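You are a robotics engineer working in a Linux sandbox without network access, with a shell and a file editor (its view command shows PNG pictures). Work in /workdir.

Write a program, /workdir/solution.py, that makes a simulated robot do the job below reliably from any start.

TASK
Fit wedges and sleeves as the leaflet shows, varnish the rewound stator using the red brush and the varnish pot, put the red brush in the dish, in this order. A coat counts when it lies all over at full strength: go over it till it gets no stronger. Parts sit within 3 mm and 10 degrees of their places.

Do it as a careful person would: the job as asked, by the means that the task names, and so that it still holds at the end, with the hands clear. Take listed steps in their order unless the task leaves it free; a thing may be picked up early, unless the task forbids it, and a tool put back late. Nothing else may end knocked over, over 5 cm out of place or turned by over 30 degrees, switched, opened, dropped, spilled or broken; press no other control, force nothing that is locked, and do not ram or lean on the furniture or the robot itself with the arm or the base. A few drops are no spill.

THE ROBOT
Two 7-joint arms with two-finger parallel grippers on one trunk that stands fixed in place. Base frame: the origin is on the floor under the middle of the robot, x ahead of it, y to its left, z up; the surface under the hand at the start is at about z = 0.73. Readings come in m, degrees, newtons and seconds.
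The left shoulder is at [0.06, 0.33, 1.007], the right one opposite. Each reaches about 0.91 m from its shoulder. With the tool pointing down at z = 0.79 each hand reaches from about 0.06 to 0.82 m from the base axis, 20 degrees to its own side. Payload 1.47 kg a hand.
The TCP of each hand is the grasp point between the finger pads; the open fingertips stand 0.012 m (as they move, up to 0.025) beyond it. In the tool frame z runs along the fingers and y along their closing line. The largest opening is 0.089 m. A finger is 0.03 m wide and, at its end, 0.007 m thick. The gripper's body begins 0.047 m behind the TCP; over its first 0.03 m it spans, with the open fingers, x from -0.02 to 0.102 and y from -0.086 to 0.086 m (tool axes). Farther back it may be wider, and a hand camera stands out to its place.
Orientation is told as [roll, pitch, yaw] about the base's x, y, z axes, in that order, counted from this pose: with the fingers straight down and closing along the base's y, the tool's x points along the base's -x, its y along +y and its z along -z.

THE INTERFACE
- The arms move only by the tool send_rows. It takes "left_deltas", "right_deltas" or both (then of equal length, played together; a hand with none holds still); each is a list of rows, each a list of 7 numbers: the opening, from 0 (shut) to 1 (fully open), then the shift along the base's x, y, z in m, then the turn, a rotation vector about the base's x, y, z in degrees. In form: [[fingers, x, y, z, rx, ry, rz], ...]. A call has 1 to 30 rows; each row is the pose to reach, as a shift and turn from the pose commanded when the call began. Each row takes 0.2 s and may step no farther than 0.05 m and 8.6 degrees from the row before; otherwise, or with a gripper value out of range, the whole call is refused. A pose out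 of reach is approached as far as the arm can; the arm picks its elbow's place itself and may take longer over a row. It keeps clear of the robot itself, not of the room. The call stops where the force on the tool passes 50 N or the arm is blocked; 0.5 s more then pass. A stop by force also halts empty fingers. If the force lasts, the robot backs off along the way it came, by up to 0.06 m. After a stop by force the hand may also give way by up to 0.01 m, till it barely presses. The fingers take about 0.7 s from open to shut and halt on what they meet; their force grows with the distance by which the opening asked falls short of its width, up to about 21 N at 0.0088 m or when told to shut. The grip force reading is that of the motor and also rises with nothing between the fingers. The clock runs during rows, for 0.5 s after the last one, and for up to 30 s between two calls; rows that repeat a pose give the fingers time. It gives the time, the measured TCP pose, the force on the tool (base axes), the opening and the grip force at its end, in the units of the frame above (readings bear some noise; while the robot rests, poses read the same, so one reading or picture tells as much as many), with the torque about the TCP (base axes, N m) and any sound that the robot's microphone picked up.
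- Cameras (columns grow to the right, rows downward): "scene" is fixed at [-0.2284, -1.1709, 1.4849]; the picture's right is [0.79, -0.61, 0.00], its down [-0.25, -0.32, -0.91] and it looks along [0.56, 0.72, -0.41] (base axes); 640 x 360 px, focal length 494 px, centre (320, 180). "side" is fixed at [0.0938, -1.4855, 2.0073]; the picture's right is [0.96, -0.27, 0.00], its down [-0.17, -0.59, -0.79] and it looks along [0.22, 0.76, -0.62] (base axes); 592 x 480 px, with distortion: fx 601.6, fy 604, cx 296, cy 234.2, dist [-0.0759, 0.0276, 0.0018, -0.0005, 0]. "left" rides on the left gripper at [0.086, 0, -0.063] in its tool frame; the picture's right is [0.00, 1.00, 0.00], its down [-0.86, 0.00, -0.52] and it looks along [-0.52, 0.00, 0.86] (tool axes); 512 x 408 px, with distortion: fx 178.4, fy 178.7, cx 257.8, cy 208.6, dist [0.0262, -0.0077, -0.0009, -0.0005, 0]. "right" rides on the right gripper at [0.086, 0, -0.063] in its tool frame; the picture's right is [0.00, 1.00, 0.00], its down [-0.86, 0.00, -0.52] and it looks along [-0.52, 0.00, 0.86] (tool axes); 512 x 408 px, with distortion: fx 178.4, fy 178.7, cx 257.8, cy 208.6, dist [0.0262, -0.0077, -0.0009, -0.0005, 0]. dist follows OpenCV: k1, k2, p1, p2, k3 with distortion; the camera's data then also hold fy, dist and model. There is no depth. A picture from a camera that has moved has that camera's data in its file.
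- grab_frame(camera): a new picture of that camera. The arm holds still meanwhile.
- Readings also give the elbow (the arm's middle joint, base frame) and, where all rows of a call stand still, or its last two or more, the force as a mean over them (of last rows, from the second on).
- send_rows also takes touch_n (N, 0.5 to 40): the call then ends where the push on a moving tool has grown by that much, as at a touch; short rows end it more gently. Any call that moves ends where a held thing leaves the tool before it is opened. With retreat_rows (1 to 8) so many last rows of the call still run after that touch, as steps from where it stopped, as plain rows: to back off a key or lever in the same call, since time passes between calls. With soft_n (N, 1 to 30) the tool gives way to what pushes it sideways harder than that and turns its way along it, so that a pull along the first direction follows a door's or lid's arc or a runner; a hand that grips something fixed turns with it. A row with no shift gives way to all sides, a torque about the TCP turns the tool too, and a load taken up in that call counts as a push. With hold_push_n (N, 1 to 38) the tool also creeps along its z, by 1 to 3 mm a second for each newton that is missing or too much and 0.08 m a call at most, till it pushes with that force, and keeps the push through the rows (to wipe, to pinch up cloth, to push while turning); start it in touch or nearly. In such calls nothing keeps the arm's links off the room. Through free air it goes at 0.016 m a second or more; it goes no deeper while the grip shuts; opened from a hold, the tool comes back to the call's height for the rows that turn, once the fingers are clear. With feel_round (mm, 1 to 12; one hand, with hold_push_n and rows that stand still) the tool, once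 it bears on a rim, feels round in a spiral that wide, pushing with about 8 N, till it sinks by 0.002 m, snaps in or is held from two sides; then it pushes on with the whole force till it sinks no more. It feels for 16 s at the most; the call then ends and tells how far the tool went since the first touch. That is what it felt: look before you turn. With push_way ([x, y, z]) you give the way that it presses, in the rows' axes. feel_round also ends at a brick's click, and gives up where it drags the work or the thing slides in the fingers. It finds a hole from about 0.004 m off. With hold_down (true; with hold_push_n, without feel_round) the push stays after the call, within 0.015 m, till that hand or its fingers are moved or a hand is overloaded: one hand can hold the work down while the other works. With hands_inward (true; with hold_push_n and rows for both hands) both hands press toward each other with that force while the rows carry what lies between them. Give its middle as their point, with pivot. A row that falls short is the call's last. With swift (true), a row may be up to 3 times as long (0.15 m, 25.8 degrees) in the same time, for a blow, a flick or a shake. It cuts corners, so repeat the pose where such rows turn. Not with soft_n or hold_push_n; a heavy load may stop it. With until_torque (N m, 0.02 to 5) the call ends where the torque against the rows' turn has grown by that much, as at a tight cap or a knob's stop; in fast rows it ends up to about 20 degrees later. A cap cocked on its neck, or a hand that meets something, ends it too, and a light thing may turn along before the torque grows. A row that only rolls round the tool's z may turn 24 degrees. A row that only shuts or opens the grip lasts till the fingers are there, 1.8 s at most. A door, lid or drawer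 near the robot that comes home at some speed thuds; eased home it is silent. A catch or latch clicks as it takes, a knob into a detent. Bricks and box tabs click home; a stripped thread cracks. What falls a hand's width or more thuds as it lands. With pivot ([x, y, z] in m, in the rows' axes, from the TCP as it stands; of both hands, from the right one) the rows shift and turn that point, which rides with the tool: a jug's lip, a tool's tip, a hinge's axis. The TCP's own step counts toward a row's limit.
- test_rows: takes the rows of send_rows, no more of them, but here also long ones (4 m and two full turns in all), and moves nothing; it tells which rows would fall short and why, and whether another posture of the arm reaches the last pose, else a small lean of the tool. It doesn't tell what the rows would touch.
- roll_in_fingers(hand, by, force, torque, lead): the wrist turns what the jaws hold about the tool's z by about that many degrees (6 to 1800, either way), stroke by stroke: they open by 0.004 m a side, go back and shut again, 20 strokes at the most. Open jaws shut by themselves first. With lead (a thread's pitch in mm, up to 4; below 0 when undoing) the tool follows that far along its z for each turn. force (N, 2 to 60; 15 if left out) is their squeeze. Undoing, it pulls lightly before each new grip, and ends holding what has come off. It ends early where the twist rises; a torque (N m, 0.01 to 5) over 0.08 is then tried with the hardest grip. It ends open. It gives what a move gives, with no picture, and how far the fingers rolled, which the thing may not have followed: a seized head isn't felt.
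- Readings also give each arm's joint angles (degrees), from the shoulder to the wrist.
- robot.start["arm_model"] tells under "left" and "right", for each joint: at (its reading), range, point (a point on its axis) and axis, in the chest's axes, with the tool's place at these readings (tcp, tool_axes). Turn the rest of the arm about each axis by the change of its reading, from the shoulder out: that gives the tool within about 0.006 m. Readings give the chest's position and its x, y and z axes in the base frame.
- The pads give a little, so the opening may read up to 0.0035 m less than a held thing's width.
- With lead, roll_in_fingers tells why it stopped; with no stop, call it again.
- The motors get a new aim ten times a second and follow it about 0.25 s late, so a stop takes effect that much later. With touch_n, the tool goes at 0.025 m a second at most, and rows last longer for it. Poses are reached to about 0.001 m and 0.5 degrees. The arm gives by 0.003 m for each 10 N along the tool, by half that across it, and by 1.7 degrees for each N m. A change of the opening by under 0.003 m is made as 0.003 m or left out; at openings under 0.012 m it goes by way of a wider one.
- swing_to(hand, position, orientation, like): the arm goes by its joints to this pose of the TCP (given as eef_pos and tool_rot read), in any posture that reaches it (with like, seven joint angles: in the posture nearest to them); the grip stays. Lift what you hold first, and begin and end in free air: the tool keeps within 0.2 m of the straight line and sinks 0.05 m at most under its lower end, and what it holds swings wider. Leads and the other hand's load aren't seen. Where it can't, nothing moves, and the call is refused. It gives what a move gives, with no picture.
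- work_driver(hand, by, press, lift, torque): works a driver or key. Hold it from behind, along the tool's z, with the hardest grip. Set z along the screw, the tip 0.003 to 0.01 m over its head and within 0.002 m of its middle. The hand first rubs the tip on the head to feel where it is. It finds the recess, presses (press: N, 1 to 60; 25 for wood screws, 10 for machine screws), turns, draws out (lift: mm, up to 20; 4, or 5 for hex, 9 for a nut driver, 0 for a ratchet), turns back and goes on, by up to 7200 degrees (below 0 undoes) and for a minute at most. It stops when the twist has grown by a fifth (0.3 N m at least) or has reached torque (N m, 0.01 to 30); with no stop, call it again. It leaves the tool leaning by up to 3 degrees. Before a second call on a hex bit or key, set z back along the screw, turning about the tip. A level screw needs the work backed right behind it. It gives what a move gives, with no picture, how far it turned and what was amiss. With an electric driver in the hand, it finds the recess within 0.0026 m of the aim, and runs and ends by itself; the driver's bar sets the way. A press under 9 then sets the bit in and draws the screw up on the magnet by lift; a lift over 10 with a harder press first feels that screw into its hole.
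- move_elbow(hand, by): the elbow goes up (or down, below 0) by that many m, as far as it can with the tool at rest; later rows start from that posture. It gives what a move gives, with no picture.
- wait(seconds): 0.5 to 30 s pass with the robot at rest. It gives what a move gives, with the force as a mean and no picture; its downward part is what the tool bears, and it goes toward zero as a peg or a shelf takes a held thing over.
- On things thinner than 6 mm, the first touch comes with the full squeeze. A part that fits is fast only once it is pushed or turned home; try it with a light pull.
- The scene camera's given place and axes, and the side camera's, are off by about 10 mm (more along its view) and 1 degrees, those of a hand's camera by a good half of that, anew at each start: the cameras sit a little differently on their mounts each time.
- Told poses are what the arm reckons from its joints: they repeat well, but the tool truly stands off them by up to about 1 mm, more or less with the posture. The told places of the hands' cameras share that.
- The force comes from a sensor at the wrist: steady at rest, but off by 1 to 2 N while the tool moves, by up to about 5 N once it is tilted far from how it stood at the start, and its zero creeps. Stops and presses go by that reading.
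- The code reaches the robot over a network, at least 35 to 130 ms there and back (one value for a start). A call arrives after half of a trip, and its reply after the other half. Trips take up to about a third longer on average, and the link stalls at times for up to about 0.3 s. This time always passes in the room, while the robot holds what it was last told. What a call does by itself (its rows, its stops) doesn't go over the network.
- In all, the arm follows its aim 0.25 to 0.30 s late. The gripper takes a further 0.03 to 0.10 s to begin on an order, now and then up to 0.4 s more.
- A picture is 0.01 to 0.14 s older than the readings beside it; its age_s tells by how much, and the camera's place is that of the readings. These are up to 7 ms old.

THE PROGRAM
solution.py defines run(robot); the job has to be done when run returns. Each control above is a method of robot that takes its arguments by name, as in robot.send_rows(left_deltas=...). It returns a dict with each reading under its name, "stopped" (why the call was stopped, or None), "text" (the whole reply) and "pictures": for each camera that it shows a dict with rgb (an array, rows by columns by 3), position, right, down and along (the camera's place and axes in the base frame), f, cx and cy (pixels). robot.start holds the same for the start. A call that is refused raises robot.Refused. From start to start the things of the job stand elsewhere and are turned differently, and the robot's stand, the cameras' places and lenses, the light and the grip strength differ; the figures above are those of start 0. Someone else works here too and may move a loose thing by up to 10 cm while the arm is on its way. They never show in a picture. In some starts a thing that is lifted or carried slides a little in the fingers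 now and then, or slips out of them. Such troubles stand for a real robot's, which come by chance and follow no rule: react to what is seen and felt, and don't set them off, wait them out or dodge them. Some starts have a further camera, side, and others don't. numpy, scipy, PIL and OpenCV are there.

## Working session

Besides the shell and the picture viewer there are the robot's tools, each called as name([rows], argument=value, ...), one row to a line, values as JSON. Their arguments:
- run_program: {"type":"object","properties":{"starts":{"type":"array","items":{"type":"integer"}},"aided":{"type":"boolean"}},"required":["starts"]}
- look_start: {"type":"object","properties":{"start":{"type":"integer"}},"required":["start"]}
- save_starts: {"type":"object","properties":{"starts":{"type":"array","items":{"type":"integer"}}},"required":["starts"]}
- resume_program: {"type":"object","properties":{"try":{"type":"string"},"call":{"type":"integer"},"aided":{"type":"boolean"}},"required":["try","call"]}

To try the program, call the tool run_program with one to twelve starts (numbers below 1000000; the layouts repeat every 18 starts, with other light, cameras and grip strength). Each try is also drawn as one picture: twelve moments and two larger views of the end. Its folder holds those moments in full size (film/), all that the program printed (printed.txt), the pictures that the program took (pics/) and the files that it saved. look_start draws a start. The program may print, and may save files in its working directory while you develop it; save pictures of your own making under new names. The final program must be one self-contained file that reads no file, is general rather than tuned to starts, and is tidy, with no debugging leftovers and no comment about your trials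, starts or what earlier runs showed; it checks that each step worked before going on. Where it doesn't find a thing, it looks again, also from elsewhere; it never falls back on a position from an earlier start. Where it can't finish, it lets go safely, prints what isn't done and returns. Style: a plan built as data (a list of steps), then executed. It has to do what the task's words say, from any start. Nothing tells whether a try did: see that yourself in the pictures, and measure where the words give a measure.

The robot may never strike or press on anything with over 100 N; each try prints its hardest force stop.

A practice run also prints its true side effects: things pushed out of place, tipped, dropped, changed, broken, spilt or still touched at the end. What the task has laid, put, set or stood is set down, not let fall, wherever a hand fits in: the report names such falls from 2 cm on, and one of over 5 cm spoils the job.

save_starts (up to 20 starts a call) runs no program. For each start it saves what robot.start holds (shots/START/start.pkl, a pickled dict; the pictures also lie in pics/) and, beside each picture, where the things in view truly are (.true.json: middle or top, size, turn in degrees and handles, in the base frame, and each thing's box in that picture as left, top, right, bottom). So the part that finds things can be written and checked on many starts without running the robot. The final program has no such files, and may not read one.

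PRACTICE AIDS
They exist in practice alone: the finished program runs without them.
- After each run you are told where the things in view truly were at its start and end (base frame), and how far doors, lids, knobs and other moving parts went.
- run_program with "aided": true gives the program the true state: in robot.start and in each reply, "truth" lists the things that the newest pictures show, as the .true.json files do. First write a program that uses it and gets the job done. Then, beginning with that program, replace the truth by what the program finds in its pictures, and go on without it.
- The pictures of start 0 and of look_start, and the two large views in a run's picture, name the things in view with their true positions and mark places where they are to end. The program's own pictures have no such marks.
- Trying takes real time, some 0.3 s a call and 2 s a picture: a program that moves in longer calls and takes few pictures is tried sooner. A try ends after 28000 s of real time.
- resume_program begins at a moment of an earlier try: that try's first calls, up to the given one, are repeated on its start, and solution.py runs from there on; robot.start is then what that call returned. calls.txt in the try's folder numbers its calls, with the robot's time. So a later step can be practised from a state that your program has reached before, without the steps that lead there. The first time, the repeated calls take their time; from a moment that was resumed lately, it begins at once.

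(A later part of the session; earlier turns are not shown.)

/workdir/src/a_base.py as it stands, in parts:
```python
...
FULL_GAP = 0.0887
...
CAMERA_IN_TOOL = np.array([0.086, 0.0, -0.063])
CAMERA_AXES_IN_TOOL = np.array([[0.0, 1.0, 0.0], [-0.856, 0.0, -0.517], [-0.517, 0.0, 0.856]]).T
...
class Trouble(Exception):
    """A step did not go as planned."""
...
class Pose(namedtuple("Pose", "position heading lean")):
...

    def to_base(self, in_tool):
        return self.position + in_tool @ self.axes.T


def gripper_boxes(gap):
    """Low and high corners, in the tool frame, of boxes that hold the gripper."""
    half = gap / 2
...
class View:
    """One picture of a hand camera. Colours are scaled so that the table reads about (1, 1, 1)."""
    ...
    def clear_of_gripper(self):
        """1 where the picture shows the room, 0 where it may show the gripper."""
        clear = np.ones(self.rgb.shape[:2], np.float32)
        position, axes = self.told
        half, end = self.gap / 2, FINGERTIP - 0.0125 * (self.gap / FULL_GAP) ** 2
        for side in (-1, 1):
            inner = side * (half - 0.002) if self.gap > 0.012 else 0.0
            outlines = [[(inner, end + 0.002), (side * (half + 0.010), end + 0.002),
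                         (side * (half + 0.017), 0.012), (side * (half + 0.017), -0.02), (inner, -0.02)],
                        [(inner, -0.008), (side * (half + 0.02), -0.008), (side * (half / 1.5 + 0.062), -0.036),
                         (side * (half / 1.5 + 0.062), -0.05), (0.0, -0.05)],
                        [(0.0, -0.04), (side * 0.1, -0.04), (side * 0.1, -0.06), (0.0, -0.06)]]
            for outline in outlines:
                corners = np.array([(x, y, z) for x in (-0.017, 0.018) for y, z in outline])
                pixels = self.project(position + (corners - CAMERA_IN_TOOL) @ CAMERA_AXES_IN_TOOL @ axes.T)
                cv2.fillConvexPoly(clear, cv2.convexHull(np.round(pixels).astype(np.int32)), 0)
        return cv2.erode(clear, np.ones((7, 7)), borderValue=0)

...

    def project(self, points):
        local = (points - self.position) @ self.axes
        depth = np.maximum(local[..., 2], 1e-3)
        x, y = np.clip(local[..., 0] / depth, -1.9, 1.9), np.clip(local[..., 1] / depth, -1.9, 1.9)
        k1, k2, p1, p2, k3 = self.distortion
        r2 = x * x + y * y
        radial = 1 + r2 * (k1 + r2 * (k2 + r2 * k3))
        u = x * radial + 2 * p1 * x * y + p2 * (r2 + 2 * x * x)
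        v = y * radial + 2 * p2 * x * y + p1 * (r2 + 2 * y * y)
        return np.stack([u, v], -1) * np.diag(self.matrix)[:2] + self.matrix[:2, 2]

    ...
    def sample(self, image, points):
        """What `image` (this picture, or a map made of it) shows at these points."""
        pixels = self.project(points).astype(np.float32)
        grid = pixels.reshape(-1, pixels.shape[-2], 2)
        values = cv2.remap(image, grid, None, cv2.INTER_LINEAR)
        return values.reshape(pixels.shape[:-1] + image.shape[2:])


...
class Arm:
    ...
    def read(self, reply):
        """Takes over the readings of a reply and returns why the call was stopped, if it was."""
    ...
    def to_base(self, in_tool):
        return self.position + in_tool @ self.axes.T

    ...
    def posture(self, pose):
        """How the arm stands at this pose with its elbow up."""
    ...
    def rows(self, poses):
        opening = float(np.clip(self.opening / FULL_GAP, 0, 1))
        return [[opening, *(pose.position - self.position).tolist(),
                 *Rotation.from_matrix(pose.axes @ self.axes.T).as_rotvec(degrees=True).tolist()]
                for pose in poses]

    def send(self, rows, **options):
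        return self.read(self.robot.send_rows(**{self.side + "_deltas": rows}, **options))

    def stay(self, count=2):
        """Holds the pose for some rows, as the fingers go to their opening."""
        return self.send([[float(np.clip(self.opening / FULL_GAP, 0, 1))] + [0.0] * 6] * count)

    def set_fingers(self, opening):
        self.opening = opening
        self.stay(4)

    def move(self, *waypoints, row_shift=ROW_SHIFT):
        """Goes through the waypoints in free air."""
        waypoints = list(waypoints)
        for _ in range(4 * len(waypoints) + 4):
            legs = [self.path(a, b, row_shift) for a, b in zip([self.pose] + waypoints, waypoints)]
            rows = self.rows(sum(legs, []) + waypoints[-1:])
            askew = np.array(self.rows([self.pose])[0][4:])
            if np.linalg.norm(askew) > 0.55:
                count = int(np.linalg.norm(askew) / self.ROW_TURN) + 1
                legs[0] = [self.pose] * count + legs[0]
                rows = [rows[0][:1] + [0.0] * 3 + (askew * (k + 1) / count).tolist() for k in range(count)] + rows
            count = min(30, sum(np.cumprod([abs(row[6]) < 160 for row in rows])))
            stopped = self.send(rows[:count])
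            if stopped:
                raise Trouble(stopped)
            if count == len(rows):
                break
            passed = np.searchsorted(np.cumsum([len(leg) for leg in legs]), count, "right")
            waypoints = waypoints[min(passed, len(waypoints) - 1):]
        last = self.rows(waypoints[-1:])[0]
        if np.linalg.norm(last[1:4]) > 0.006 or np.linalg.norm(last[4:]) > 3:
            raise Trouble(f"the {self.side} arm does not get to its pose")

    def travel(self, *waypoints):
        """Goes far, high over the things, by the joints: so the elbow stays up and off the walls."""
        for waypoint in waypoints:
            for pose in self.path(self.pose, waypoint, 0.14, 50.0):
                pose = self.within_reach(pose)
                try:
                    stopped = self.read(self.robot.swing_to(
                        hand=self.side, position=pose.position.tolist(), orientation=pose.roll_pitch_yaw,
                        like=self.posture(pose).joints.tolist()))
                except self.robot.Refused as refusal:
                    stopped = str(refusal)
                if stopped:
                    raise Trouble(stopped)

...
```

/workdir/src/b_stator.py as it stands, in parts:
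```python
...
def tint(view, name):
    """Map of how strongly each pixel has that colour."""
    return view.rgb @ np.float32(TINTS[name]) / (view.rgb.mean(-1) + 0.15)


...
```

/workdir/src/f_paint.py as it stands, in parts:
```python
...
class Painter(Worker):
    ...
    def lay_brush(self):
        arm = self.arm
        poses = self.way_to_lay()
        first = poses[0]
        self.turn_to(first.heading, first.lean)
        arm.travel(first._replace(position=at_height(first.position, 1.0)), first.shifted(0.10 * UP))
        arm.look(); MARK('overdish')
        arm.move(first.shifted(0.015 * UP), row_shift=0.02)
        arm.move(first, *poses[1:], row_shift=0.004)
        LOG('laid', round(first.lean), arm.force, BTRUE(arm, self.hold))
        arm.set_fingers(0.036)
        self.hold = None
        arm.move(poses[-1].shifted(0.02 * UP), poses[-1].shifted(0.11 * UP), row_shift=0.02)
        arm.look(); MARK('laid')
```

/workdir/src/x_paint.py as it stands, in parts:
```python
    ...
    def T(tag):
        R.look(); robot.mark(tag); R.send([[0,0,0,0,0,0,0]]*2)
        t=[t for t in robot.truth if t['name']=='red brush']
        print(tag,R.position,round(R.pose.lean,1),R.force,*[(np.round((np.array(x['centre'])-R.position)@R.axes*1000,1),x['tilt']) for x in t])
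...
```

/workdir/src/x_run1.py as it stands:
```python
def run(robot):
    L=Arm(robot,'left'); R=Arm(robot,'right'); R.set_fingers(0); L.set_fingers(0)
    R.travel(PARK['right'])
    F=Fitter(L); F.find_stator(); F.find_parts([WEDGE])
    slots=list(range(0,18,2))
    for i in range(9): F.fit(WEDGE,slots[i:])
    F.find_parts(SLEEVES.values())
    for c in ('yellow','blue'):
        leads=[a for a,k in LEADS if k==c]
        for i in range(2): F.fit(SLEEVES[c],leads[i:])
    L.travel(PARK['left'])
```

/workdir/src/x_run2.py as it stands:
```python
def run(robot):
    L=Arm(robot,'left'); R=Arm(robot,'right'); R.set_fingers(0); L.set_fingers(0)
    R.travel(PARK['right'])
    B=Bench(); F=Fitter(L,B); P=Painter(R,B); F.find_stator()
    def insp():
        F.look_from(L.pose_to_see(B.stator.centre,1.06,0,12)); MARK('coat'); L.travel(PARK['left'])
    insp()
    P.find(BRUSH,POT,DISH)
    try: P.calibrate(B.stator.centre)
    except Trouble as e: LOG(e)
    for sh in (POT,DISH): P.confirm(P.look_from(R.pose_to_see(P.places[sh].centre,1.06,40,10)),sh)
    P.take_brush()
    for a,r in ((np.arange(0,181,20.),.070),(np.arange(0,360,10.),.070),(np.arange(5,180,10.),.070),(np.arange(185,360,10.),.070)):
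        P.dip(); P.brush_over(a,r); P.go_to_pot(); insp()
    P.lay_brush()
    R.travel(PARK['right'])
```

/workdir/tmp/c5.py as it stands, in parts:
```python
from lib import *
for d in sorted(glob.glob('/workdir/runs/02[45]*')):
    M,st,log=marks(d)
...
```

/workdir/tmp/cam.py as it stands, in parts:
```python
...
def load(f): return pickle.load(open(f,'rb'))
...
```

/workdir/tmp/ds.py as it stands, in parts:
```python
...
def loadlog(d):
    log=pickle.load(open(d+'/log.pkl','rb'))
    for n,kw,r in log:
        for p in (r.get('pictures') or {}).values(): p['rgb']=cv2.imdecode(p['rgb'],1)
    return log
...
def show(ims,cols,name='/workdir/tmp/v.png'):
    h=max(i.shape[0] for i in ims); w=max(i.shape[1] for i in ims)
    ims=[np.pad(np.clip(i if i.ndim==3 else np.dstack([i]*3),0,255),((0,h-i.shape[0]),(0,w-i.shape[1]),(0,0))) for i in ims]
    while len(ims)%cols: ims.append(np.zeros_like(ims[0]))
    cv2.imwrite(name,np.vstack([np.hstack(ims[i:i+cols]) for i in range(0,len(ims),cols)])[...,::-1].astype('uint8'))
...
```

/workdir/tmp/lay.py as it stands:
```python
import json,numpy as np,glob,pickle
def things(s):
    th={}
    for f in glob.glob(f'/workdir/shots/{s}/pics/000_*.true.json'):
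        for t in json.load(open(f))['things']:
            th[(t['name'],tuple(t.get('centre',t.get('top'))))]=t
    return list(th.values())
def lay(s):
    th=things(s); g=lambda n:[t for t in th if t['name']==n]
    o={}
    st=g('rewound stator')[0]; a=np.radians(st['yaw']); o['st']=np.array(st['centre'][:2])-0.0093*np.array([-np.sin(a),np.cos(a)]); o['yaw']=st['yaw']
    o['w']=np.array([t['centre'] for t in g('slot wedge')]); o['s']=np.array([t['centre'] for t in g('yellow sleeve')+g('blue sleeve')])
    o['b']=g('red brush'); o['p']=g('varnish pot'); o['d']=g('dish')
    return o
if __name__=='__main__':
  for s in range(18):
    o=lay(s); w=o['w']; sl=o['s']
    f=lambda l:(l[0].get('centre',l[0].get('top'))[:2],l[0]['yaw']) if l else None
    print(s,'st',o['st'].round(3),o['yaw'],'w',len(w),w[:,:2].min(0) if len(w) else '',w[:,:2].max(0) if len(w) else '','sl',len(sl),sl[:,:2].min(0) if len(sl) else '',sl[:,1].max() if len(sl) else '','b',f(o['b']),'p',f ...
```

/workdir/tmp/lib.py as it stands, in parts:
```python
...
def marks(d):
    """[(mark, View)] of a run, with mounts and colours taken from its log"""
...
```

View /workdir/tmp/v2.png

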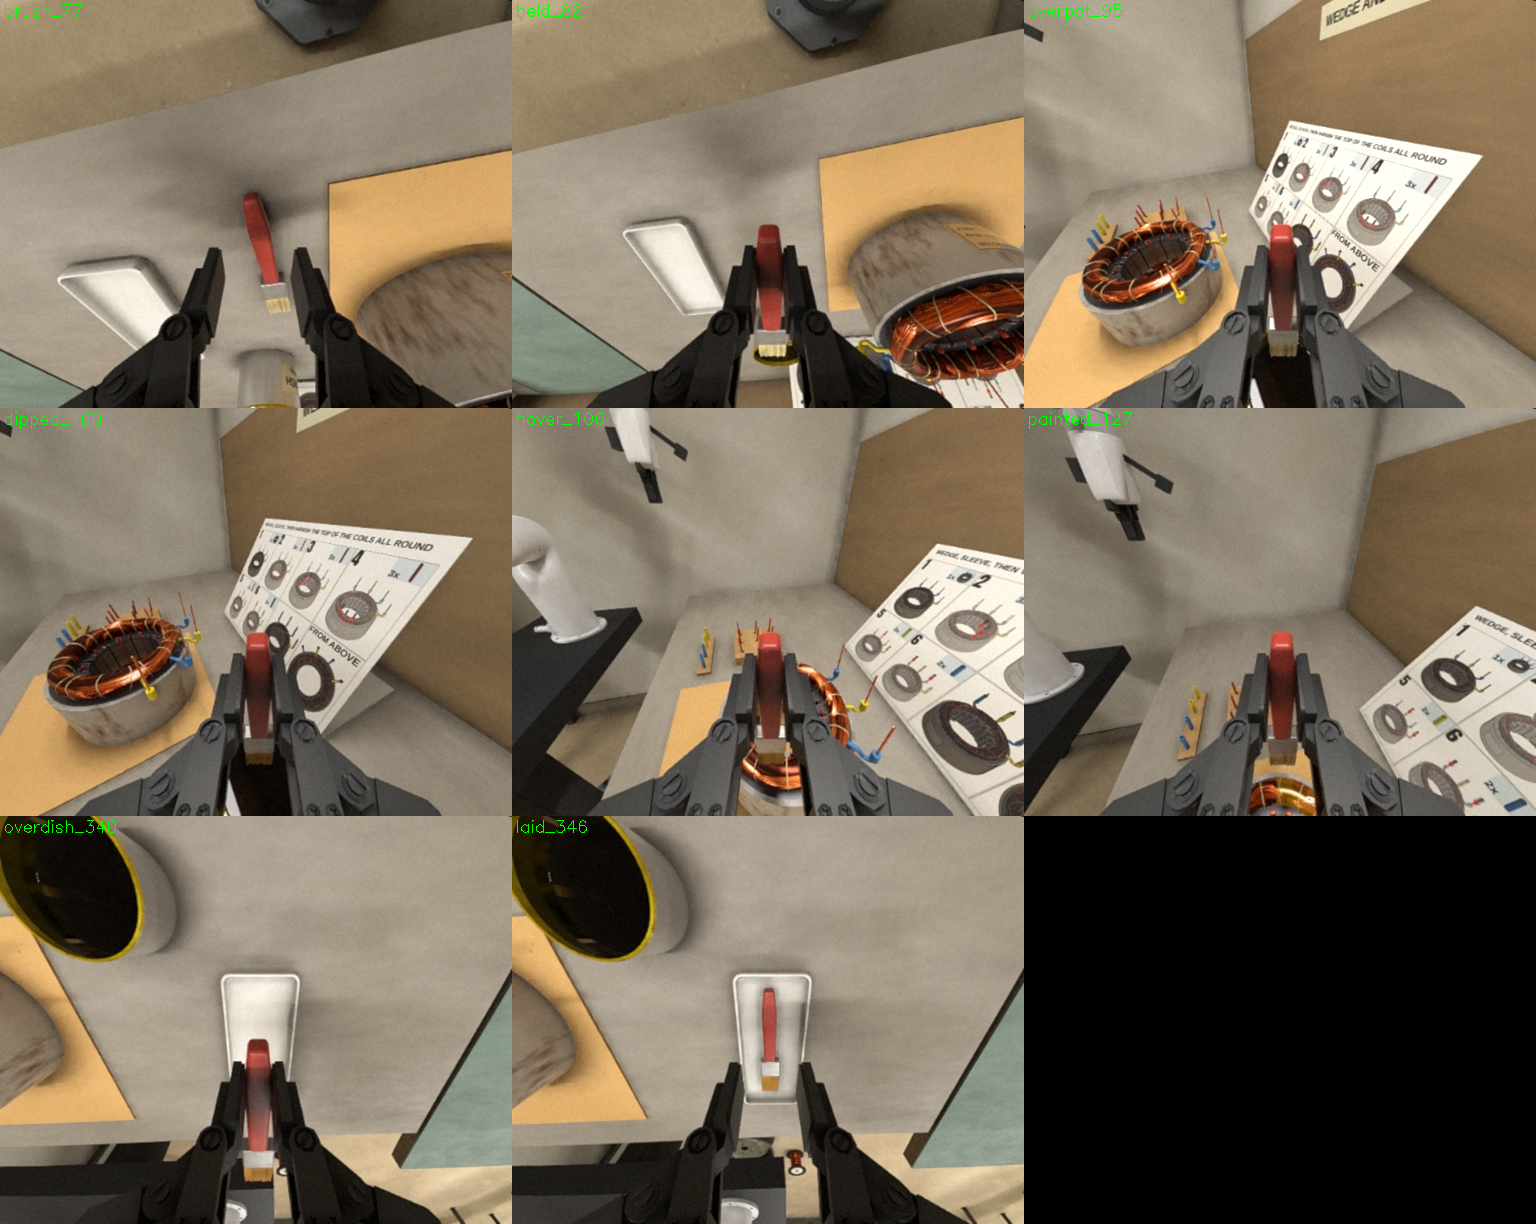

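```bash
cd /workdir/tmp; cat > e4.py <<'E'
from lib import *
import pickle
rows=[]
for d in sorted(glob.glob('/workdir/runs/02[45]*')):
    M,st,log=marks(d)
    for m,v in M:
        if m.split('_')[0] in('held','dipped','painted','hover','overpot','overdish'):
            pos,ax=v.hand; cam=(v.position-pos)@ax
            ang=np.arange(15,75,.1); dirs=np.stack([-np.sin(np.radians(ang)),0*ang,np.cos(np.radians(ang))],-1)
            pts=cam*[1,0,1]+dirs[:,None]*0.13+np.linspace(-.002,.002,5)[:,None]*[0,1,0]
            red=v.sample(tint(v,'red'),pos+pts@ax.T).mean(1); rgb=v.sample(v.rgb,pos+pts@ax.T).mean(1)
            rows.append(np.hstack([np.repeat(np.clip(rgb*130,0,255)[None],8,0),np.repeat(np.clip(red*255,0,255)[None,:,None].repeat(3,2),8,0)]))
            if m.startswith('held'): print(d[-8:],red[::12].round(1))
    rows.append(np.zeros_like(rows[-1])+[0,255,0])
show([np.vstack(rows)],1)
E
python e4.py
```

```text
4_start0 [-0.  -0.   0.   0.  -0.  -0.   0.  -0.  -0.  -0.  -0.   0.  -0.  -0.
  0.   0.6  0.6  0.6  0.7  0.6  0.6  0.6  0.5  0.5  0.3  0.2  0.2  0.5
  0.6  0.7  0.7  0.7  0.6  0.  -0.1 -0.1  0.  -0.  -0.  -0.  -0.  -0.
 -0.  -0.  -0.  -0.  -0.   0.   0.  -0. ]
_start16 [-0.  -0.  -0.  -0.  -0.  -0.   0.  -0.   0.   0.  -0.   0.   0.  -0.
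 -0.   0.  -0.   0.   0.7  0.7  0.7  0.7  0.6  0.6  0.6  0.6  0.6  0.6
  0.5  0.4  0.3  0.2  0.2  0.4  0.6  0.6  0.7  0.7  0.7  0.7  0.7  0.7
  0.2  0.  -0.  -0.2 -0.1 -0.6 -0.  -0. ]
4_start3 [-0.  -0.  -0.  -0.  -0.  -0.  -0.  -0.  -0.  -0.  -0.  -0.  -0.  -0.
 -0.  -0.   0.2  0.7  0.7  0.7  0.5  0.6  0.7  0.7  0.7  0.6  0.5  0.4
  0.4  0.4  0.4  0.5  0.6  0.7  0.7  0.7  0.7  0.7  0.7  0.6  0.   0.
 -0.1 -0.2 -0.1 -0.   0.   0.   0.   0. ]
5_start0 [-0.  -0.  -0.  -0.  -0.  -0.   0.  -0.   0.  -0.  -0.   0.  -0.  -0.
  0.2  0.6  0.6  0.6  0.6  0.6  0.7  0.6  0.6  0.5  0.4  0.3  0.2  0.2
  0.3  0.6  0.7  0.7  0.8  0.7  0.7  0.7  0.1  0.  -0.1 -0.1  0.   0.
  0.   0.   0.  -0.  -0.   0.  -0.  -0. ]
_start16 [-0.  -0.  -0.  -0.  -0.  -0.   0.  -0.  -0.   0.  -0.  -0.   0.  -0.
 -0.   0.  -0.  -0.   0.5  0.7  0.7  0.7  0.6  0.6  0.6  0.6  0.6  0.6
  0.5  0.4  0.3  0.2  0.2  0.3  0.6  0.6  0.7  0.7  0.7  0.7  0.7  0.7
  0.2  0.  -0.  -0.2 -0.1 -0.6 -0.  -0. ]
```

View /workdir/tmp/v.png

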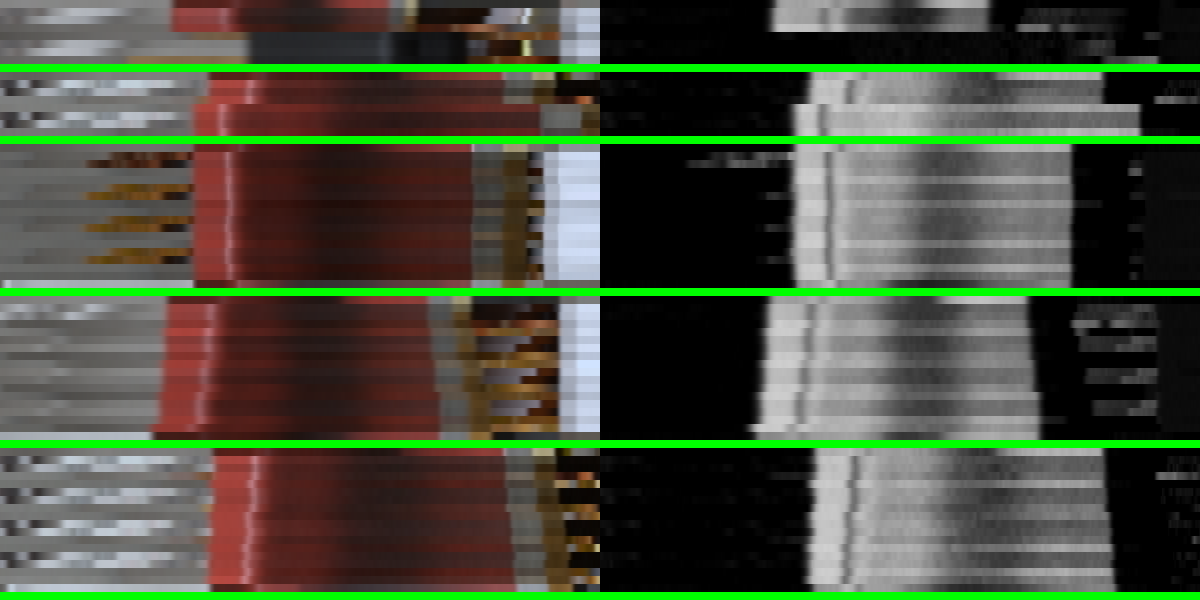

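```bash
cd /workdir
mkdir -p old; cp -r src old/src4; cd src; rm x_collect.py x_paint.py x_torque.py x_run1.py x_run2.py e_fit.py f_paint.py
python - <<'E'
import re
s=open('a_base.py').read()
s=s.replace('''    def send(self, rows, **options):
        return self.read(self.robot.send_rows(**{self.side + "_deltas": rows}, **options))

    def stay(self, count=2):
        """Holds the pose for some rows, as the fingers go to their opening."""
        return self.send([[float(np.clip(self.opening / FULL_GAP, 0, 1))] + [0.0] * 6] * count)

    def set_fingers(self, opening):
        self.opening = opening
        self.stay(4)

    def move(self, *waypoints, row_shift=ROW_SHIFT):
        """Goes through the waypoints in free air."""
''','''    def call(self, control, **arguments):
        """Works a control of the robot and returns why it was stopped, if it was."""
        try:
            return self.read(getattr(self.robot, control)(**arguments))
        except self.robot.Refused as refusal:
            raise Trouble(str(refusal)) from refusal

    def send(self, rows, **options):
        """`rows`: shifts and turns. The fingers go to their opening meanwhile."""
        opening = float(np.clip(self.opening / FULL_GAP, 0, 1))
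        return self.call("send_rows", **{self.side + "_deltas": [[opening, *row] for row in rows]}, **options)

    def shift(self, shifts, **options):
        """Goes through these shifts from the pose that the arm was last told."""
        return self.send([[*map(float, shift), 0.0, 0.0, 0.0] for shift in shifts], **options)

    def rest(self):
        """Lets the arm come to rest, and returns the force on the tool."""
        self.call("wait", seconds=0.5)
        return self.force

    def set_fingers(self, opening):
        self.opening = opening
        self.shift(np.zeros((4, 3)))

    def move(self, *waypoints, row_shift=ROW_SHIFT, **options):
        """Goes through the waypoints in free air."""
''')
s=s.replace('''        opening = float(np.clip(self.opening / FULL_GAP, 0, 1))
        return [[opening, *(pose.position - self.position).tolist(),
                 *Rotation.from_matrix(pose.axes @ self.axes.T).as_rotvec(degrees=True).tolist()]
                for pose in poses]
''','''        return [(pose.position - self.position).tolist()
                + Rotation.from_matrix(pose.axes @ self.axes.T).as_rotvec(degrees=True).tolist() for pose in poses]
''')
s=s.replace("askew = np.array(self.rows([self.pose])[0][4:])","askew = np.array(self.rows([self.pose])[0][3:])")
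s=s.replace("rows = [rows[0][:1] + [0.0] * 3 + (askew","rows = [[0.0] * 3 + (askew")
s=s.replace("abs(row[6]) < 160","abs(row[5]) < 160").replace("stopped = self.send(rows[:count])","stopped = self.send(rows[:count], **options)")
s=s.replace("np.linalg.norm(last[1:4]) > 0.006 or np.linalg.norm(last[4:]) > 3","np.linalg.norm(last[:3]) > 0.006 or np.linalg.norm(last[3:]) > 3")
s=s.replace('''                try:
                    stopped = self.read(self.robot.swing_to(
                        hand=self.side, position=pose.position.tolist(), orientation=pose.roll_pitch_yaw,
                        like=self.posture(pose).joints.tolist()))
                except self.robot.Refused as refusal:
                    stopped = str(refusal)
''','''                stopped = self.call("swing_to", hand=self.side, position=pose.position.tolist(),
                                    orientation=pose.roll_pitch_yaw, like=self.posture(pose).joints.tolist())
''')
s=s.replace('''        opening = float(np.clip(self.opening / FULL_GAP, 0, 1))
        rows = [[opening, *(shift * (k + 1) / count).tolist(), 0.0, 0.0, 0.0] for k in range(count)]
        return bool(self.send(rows, touch_n=force))

    def look(self):
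        picture = self.robot.grab_frame(camera=self.side)["pictures"][self.side]
        return View(picture, self.mount, self.gap, self.table_colour)
''','''        return bool(self.shift(np.linspace(shift / count, shift, count), touch_n=force))

    def look(self):
        self.rest()
        picture = self.robot.grab_frame(camera=self.side)["pictures"][self.side]
        return View(picture, self.mount, self.gap, self.table_colour)
''')
s=s.replace('''    def project(self, points):''','''    def to_base(self, in_tool):
        """Where points of the tool frame are at the moment of the picture."""
        position, axes = self.told
        return position + (in_tool - CAMERA_IN_TOOL) @ CAMERA_AXES_IN_TOOL @ axes.T

    def project(self, points):''')
s=s.replace('''        position, axes = self.told
        half, end''','''        half, end''').replace("self.project(position + (corners - CAMERA_IN_TOOL) @ CAMERA_AXES_IN_TOOL @ axes.T)","self.project(self.to_base(corners))")
open('a_base.py','w').write(s)
E
cd ../tmp; cat > e5.py <<'E'
from lib import *
# camera in tool, from pictures taken at rest
for d in sorted(glob.glob('/workdir/runs/02[0125]*')):
    log=loadlog(d); o={}
    for i,(n,kw,r) in enumerate(log):
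        if n=='grab_frame' and lastn=='send_rows':
            s=kw['camera']; p=r['pictures'][s]
            pos=np.array(last[s+'_eef_pos']); ax=Rotation.from_euler('xyz',last[s+'_tool_rot'],degrees=True).as_matrix()*[-1,1,-1]
            A=np.array([p['right'],p['down'],p['along']]).T
            o.setdefault(s,[]).append([*((np.array(p['position'])-pos)@ax*1000),*Rotation.from_matrix((ax@CAMERA_AXES_IN_TOOL).T@A).as_rotvec(degrees=True)])
        if 'left_eef_pos' in r: last=r; lastn=n
    for s,v in o.items(): print(d[-11:],s,len(v),np.median(v,0).round(2),np.std(v,0).round(2))
import pickle
for n in (0,1,2,20):
    r=pickle.load(open(f'/workdir/shots/{n}/start.pkl','rb'))
    for s in ('left','right'):
        p=r['pictures'][s]; pos=np.array(r[s+'_eef_pos']); ax=Rotation.from_euler('xyz',r[s+'_tool_rot'],degrees=True).as_matrix()*[-1,1,-1]
        A=np.array([p['right'],p['down'],p['along']]).T
        print(n,s,((np.array(p['position'])-pos)@ax*1000).round(2),(ax.T@A).T.round(4).tolist())
E
python e5.py
```

```text
/020_start0 left 66 [ 8.680e+01  2.200e-01 -6.353e+01  0.000e+00  3.000e-02 -1.100e-01] [0.39 0.7  0.24 0.03 0.03 0.04]
021_start11 left 48 [ 8.688e+01  2.100e-01 -6.341e+01 -2.000e-02 -3.000e-02  3.000e-02] [0.34 0.53 0.22 0.03 0.03 0.04]
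021_start13 left 16 [ 8.594e+01 -1.100e-01 -6.356e+01 -2.000e-02  1.000e-02 -5.000e-02] [0.42 0.45 0.22 0.03 0.02 0.02]
021_start16 left 49 [ 8.589e+01  4.500e-01 -6.321e+01 -9.000e-02 -1.000e-02 -1.200e-01] [0.46 0.39 0.27 0.07 0.07 0.04]
021_start17 left 66 [ 8.669e+01 -2.300e-01 -6.340e+01  4.000e-02  1.000e-02  3.000e-02] [0.28 0.44 0.21 0.04 0.06 0.04]
/021_start2 left 66 [ 8.665e+01 -2.000e-01 -6.351e+01 -5.000e-02  3.000e-02 -1.000e-02] [0.42 0.46 0.23 0.05 0.06 0.04]
/021_start3 left 66 [ 8.62e+01 -3.00e-01 -6.35e+01  4.00e-02  0.00e+00  2.00e-02] [0.42 0.28 0.21 0.05 0.07 0.05]
/021_start5 left 48 [ 8.609e+01 -2.600e-01 -6.359e+01 -3.000e-02 -3.000e-02  1.100e-01] [0.39 0.24 0.25 0.04 0.05 0.03]
/021_start9 left 48 [ 8.596e+01  3.700e-01 -6.359e+01 -7.000e-02  5.000e-02  4.000e-02] [0.34 0.44 0.2  0.06 0.1  0.04]
022_start23 left 13 [ 8.661e+01  4.200e-01 -6.351e+01 -1.000e-02  4.000e-02  0.000e+00] [0.35 0.36 0.13 0.02 0.03 0.03]
022_start29 left 7 [ 8.665e+01 -4.300e-01 -6.358e+01 -5.000e-02  2.000e-02 -0.000e+00] [0.17 0.49 0.18 0.03 0.04 0.03]
/025_start0 right 15 [ 8.678e+01  2.300e-01 -6.258e+01  1.000e-02 -6.000e-02 -8.000e-02] [0.4  0.44 0.44 0.02 0.06 0.03]
025_start16 right 15 [ 8.650e+01  3.600e-01 -6.339e+01  5.000e-02 -1.300e-01 -3.000e-02] [0.41 0.22 0.33 0.1  0.11 0.09]
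0 left [ 85.3  -0.6 -63.7] [[0.002, 1.0, -0.0005], [-0.8557, 0.0015, -0.5175], [-0.5175, 0.0014, 0.8557]]
0 right [ 86.01   0.95 -63.65] [[0.0022, 1.0, 0.0], [-0.8557, 0.0018, -0.5175], [-0.5175, 0.001, 0.8557]]
1 left [ 85.6   0.5 -63.7] [[-0.0002, 1.0, 0.0002], [-0.8559, -0.0001, -0.5172], [-0.5172, -0.0003, 0.8559]]
1 right [ 86.9    0.45 -63.5 ] [[0.0002, 1.0, 0.0004], [-0.8559, 0.0004, -0.517], [-0.517, -0.0003, 0.8559]]
2 left [ 85.6   0.3 -63.5] [[0.0, 1.0, -0.0001], [-0.8564, 0.0, -0.5165], [-0.5165, 0.0001, 0.8564]]
2 right [ 86.5   0.3 -63.6] [[-0.0004, 1.0, 0.0007], [-0.8568, 0.0, -0.5156], [-0.5156, -0.0007, 0.8568]]
20 left [ 86.    0.9 -63.8] [[0.0012, 1.0, -0.0008], [-0.8562, 0.0007, -0.5168], [-0.5168, 0.0012, 0.8562]]
20 right [ 86.8   0.2 -63.6] [[0.0006, 1.0, -0.0004], [-0.8564, 0.0003, -0.5164], [-0.5164, 0.0006, 0.8564]]
```

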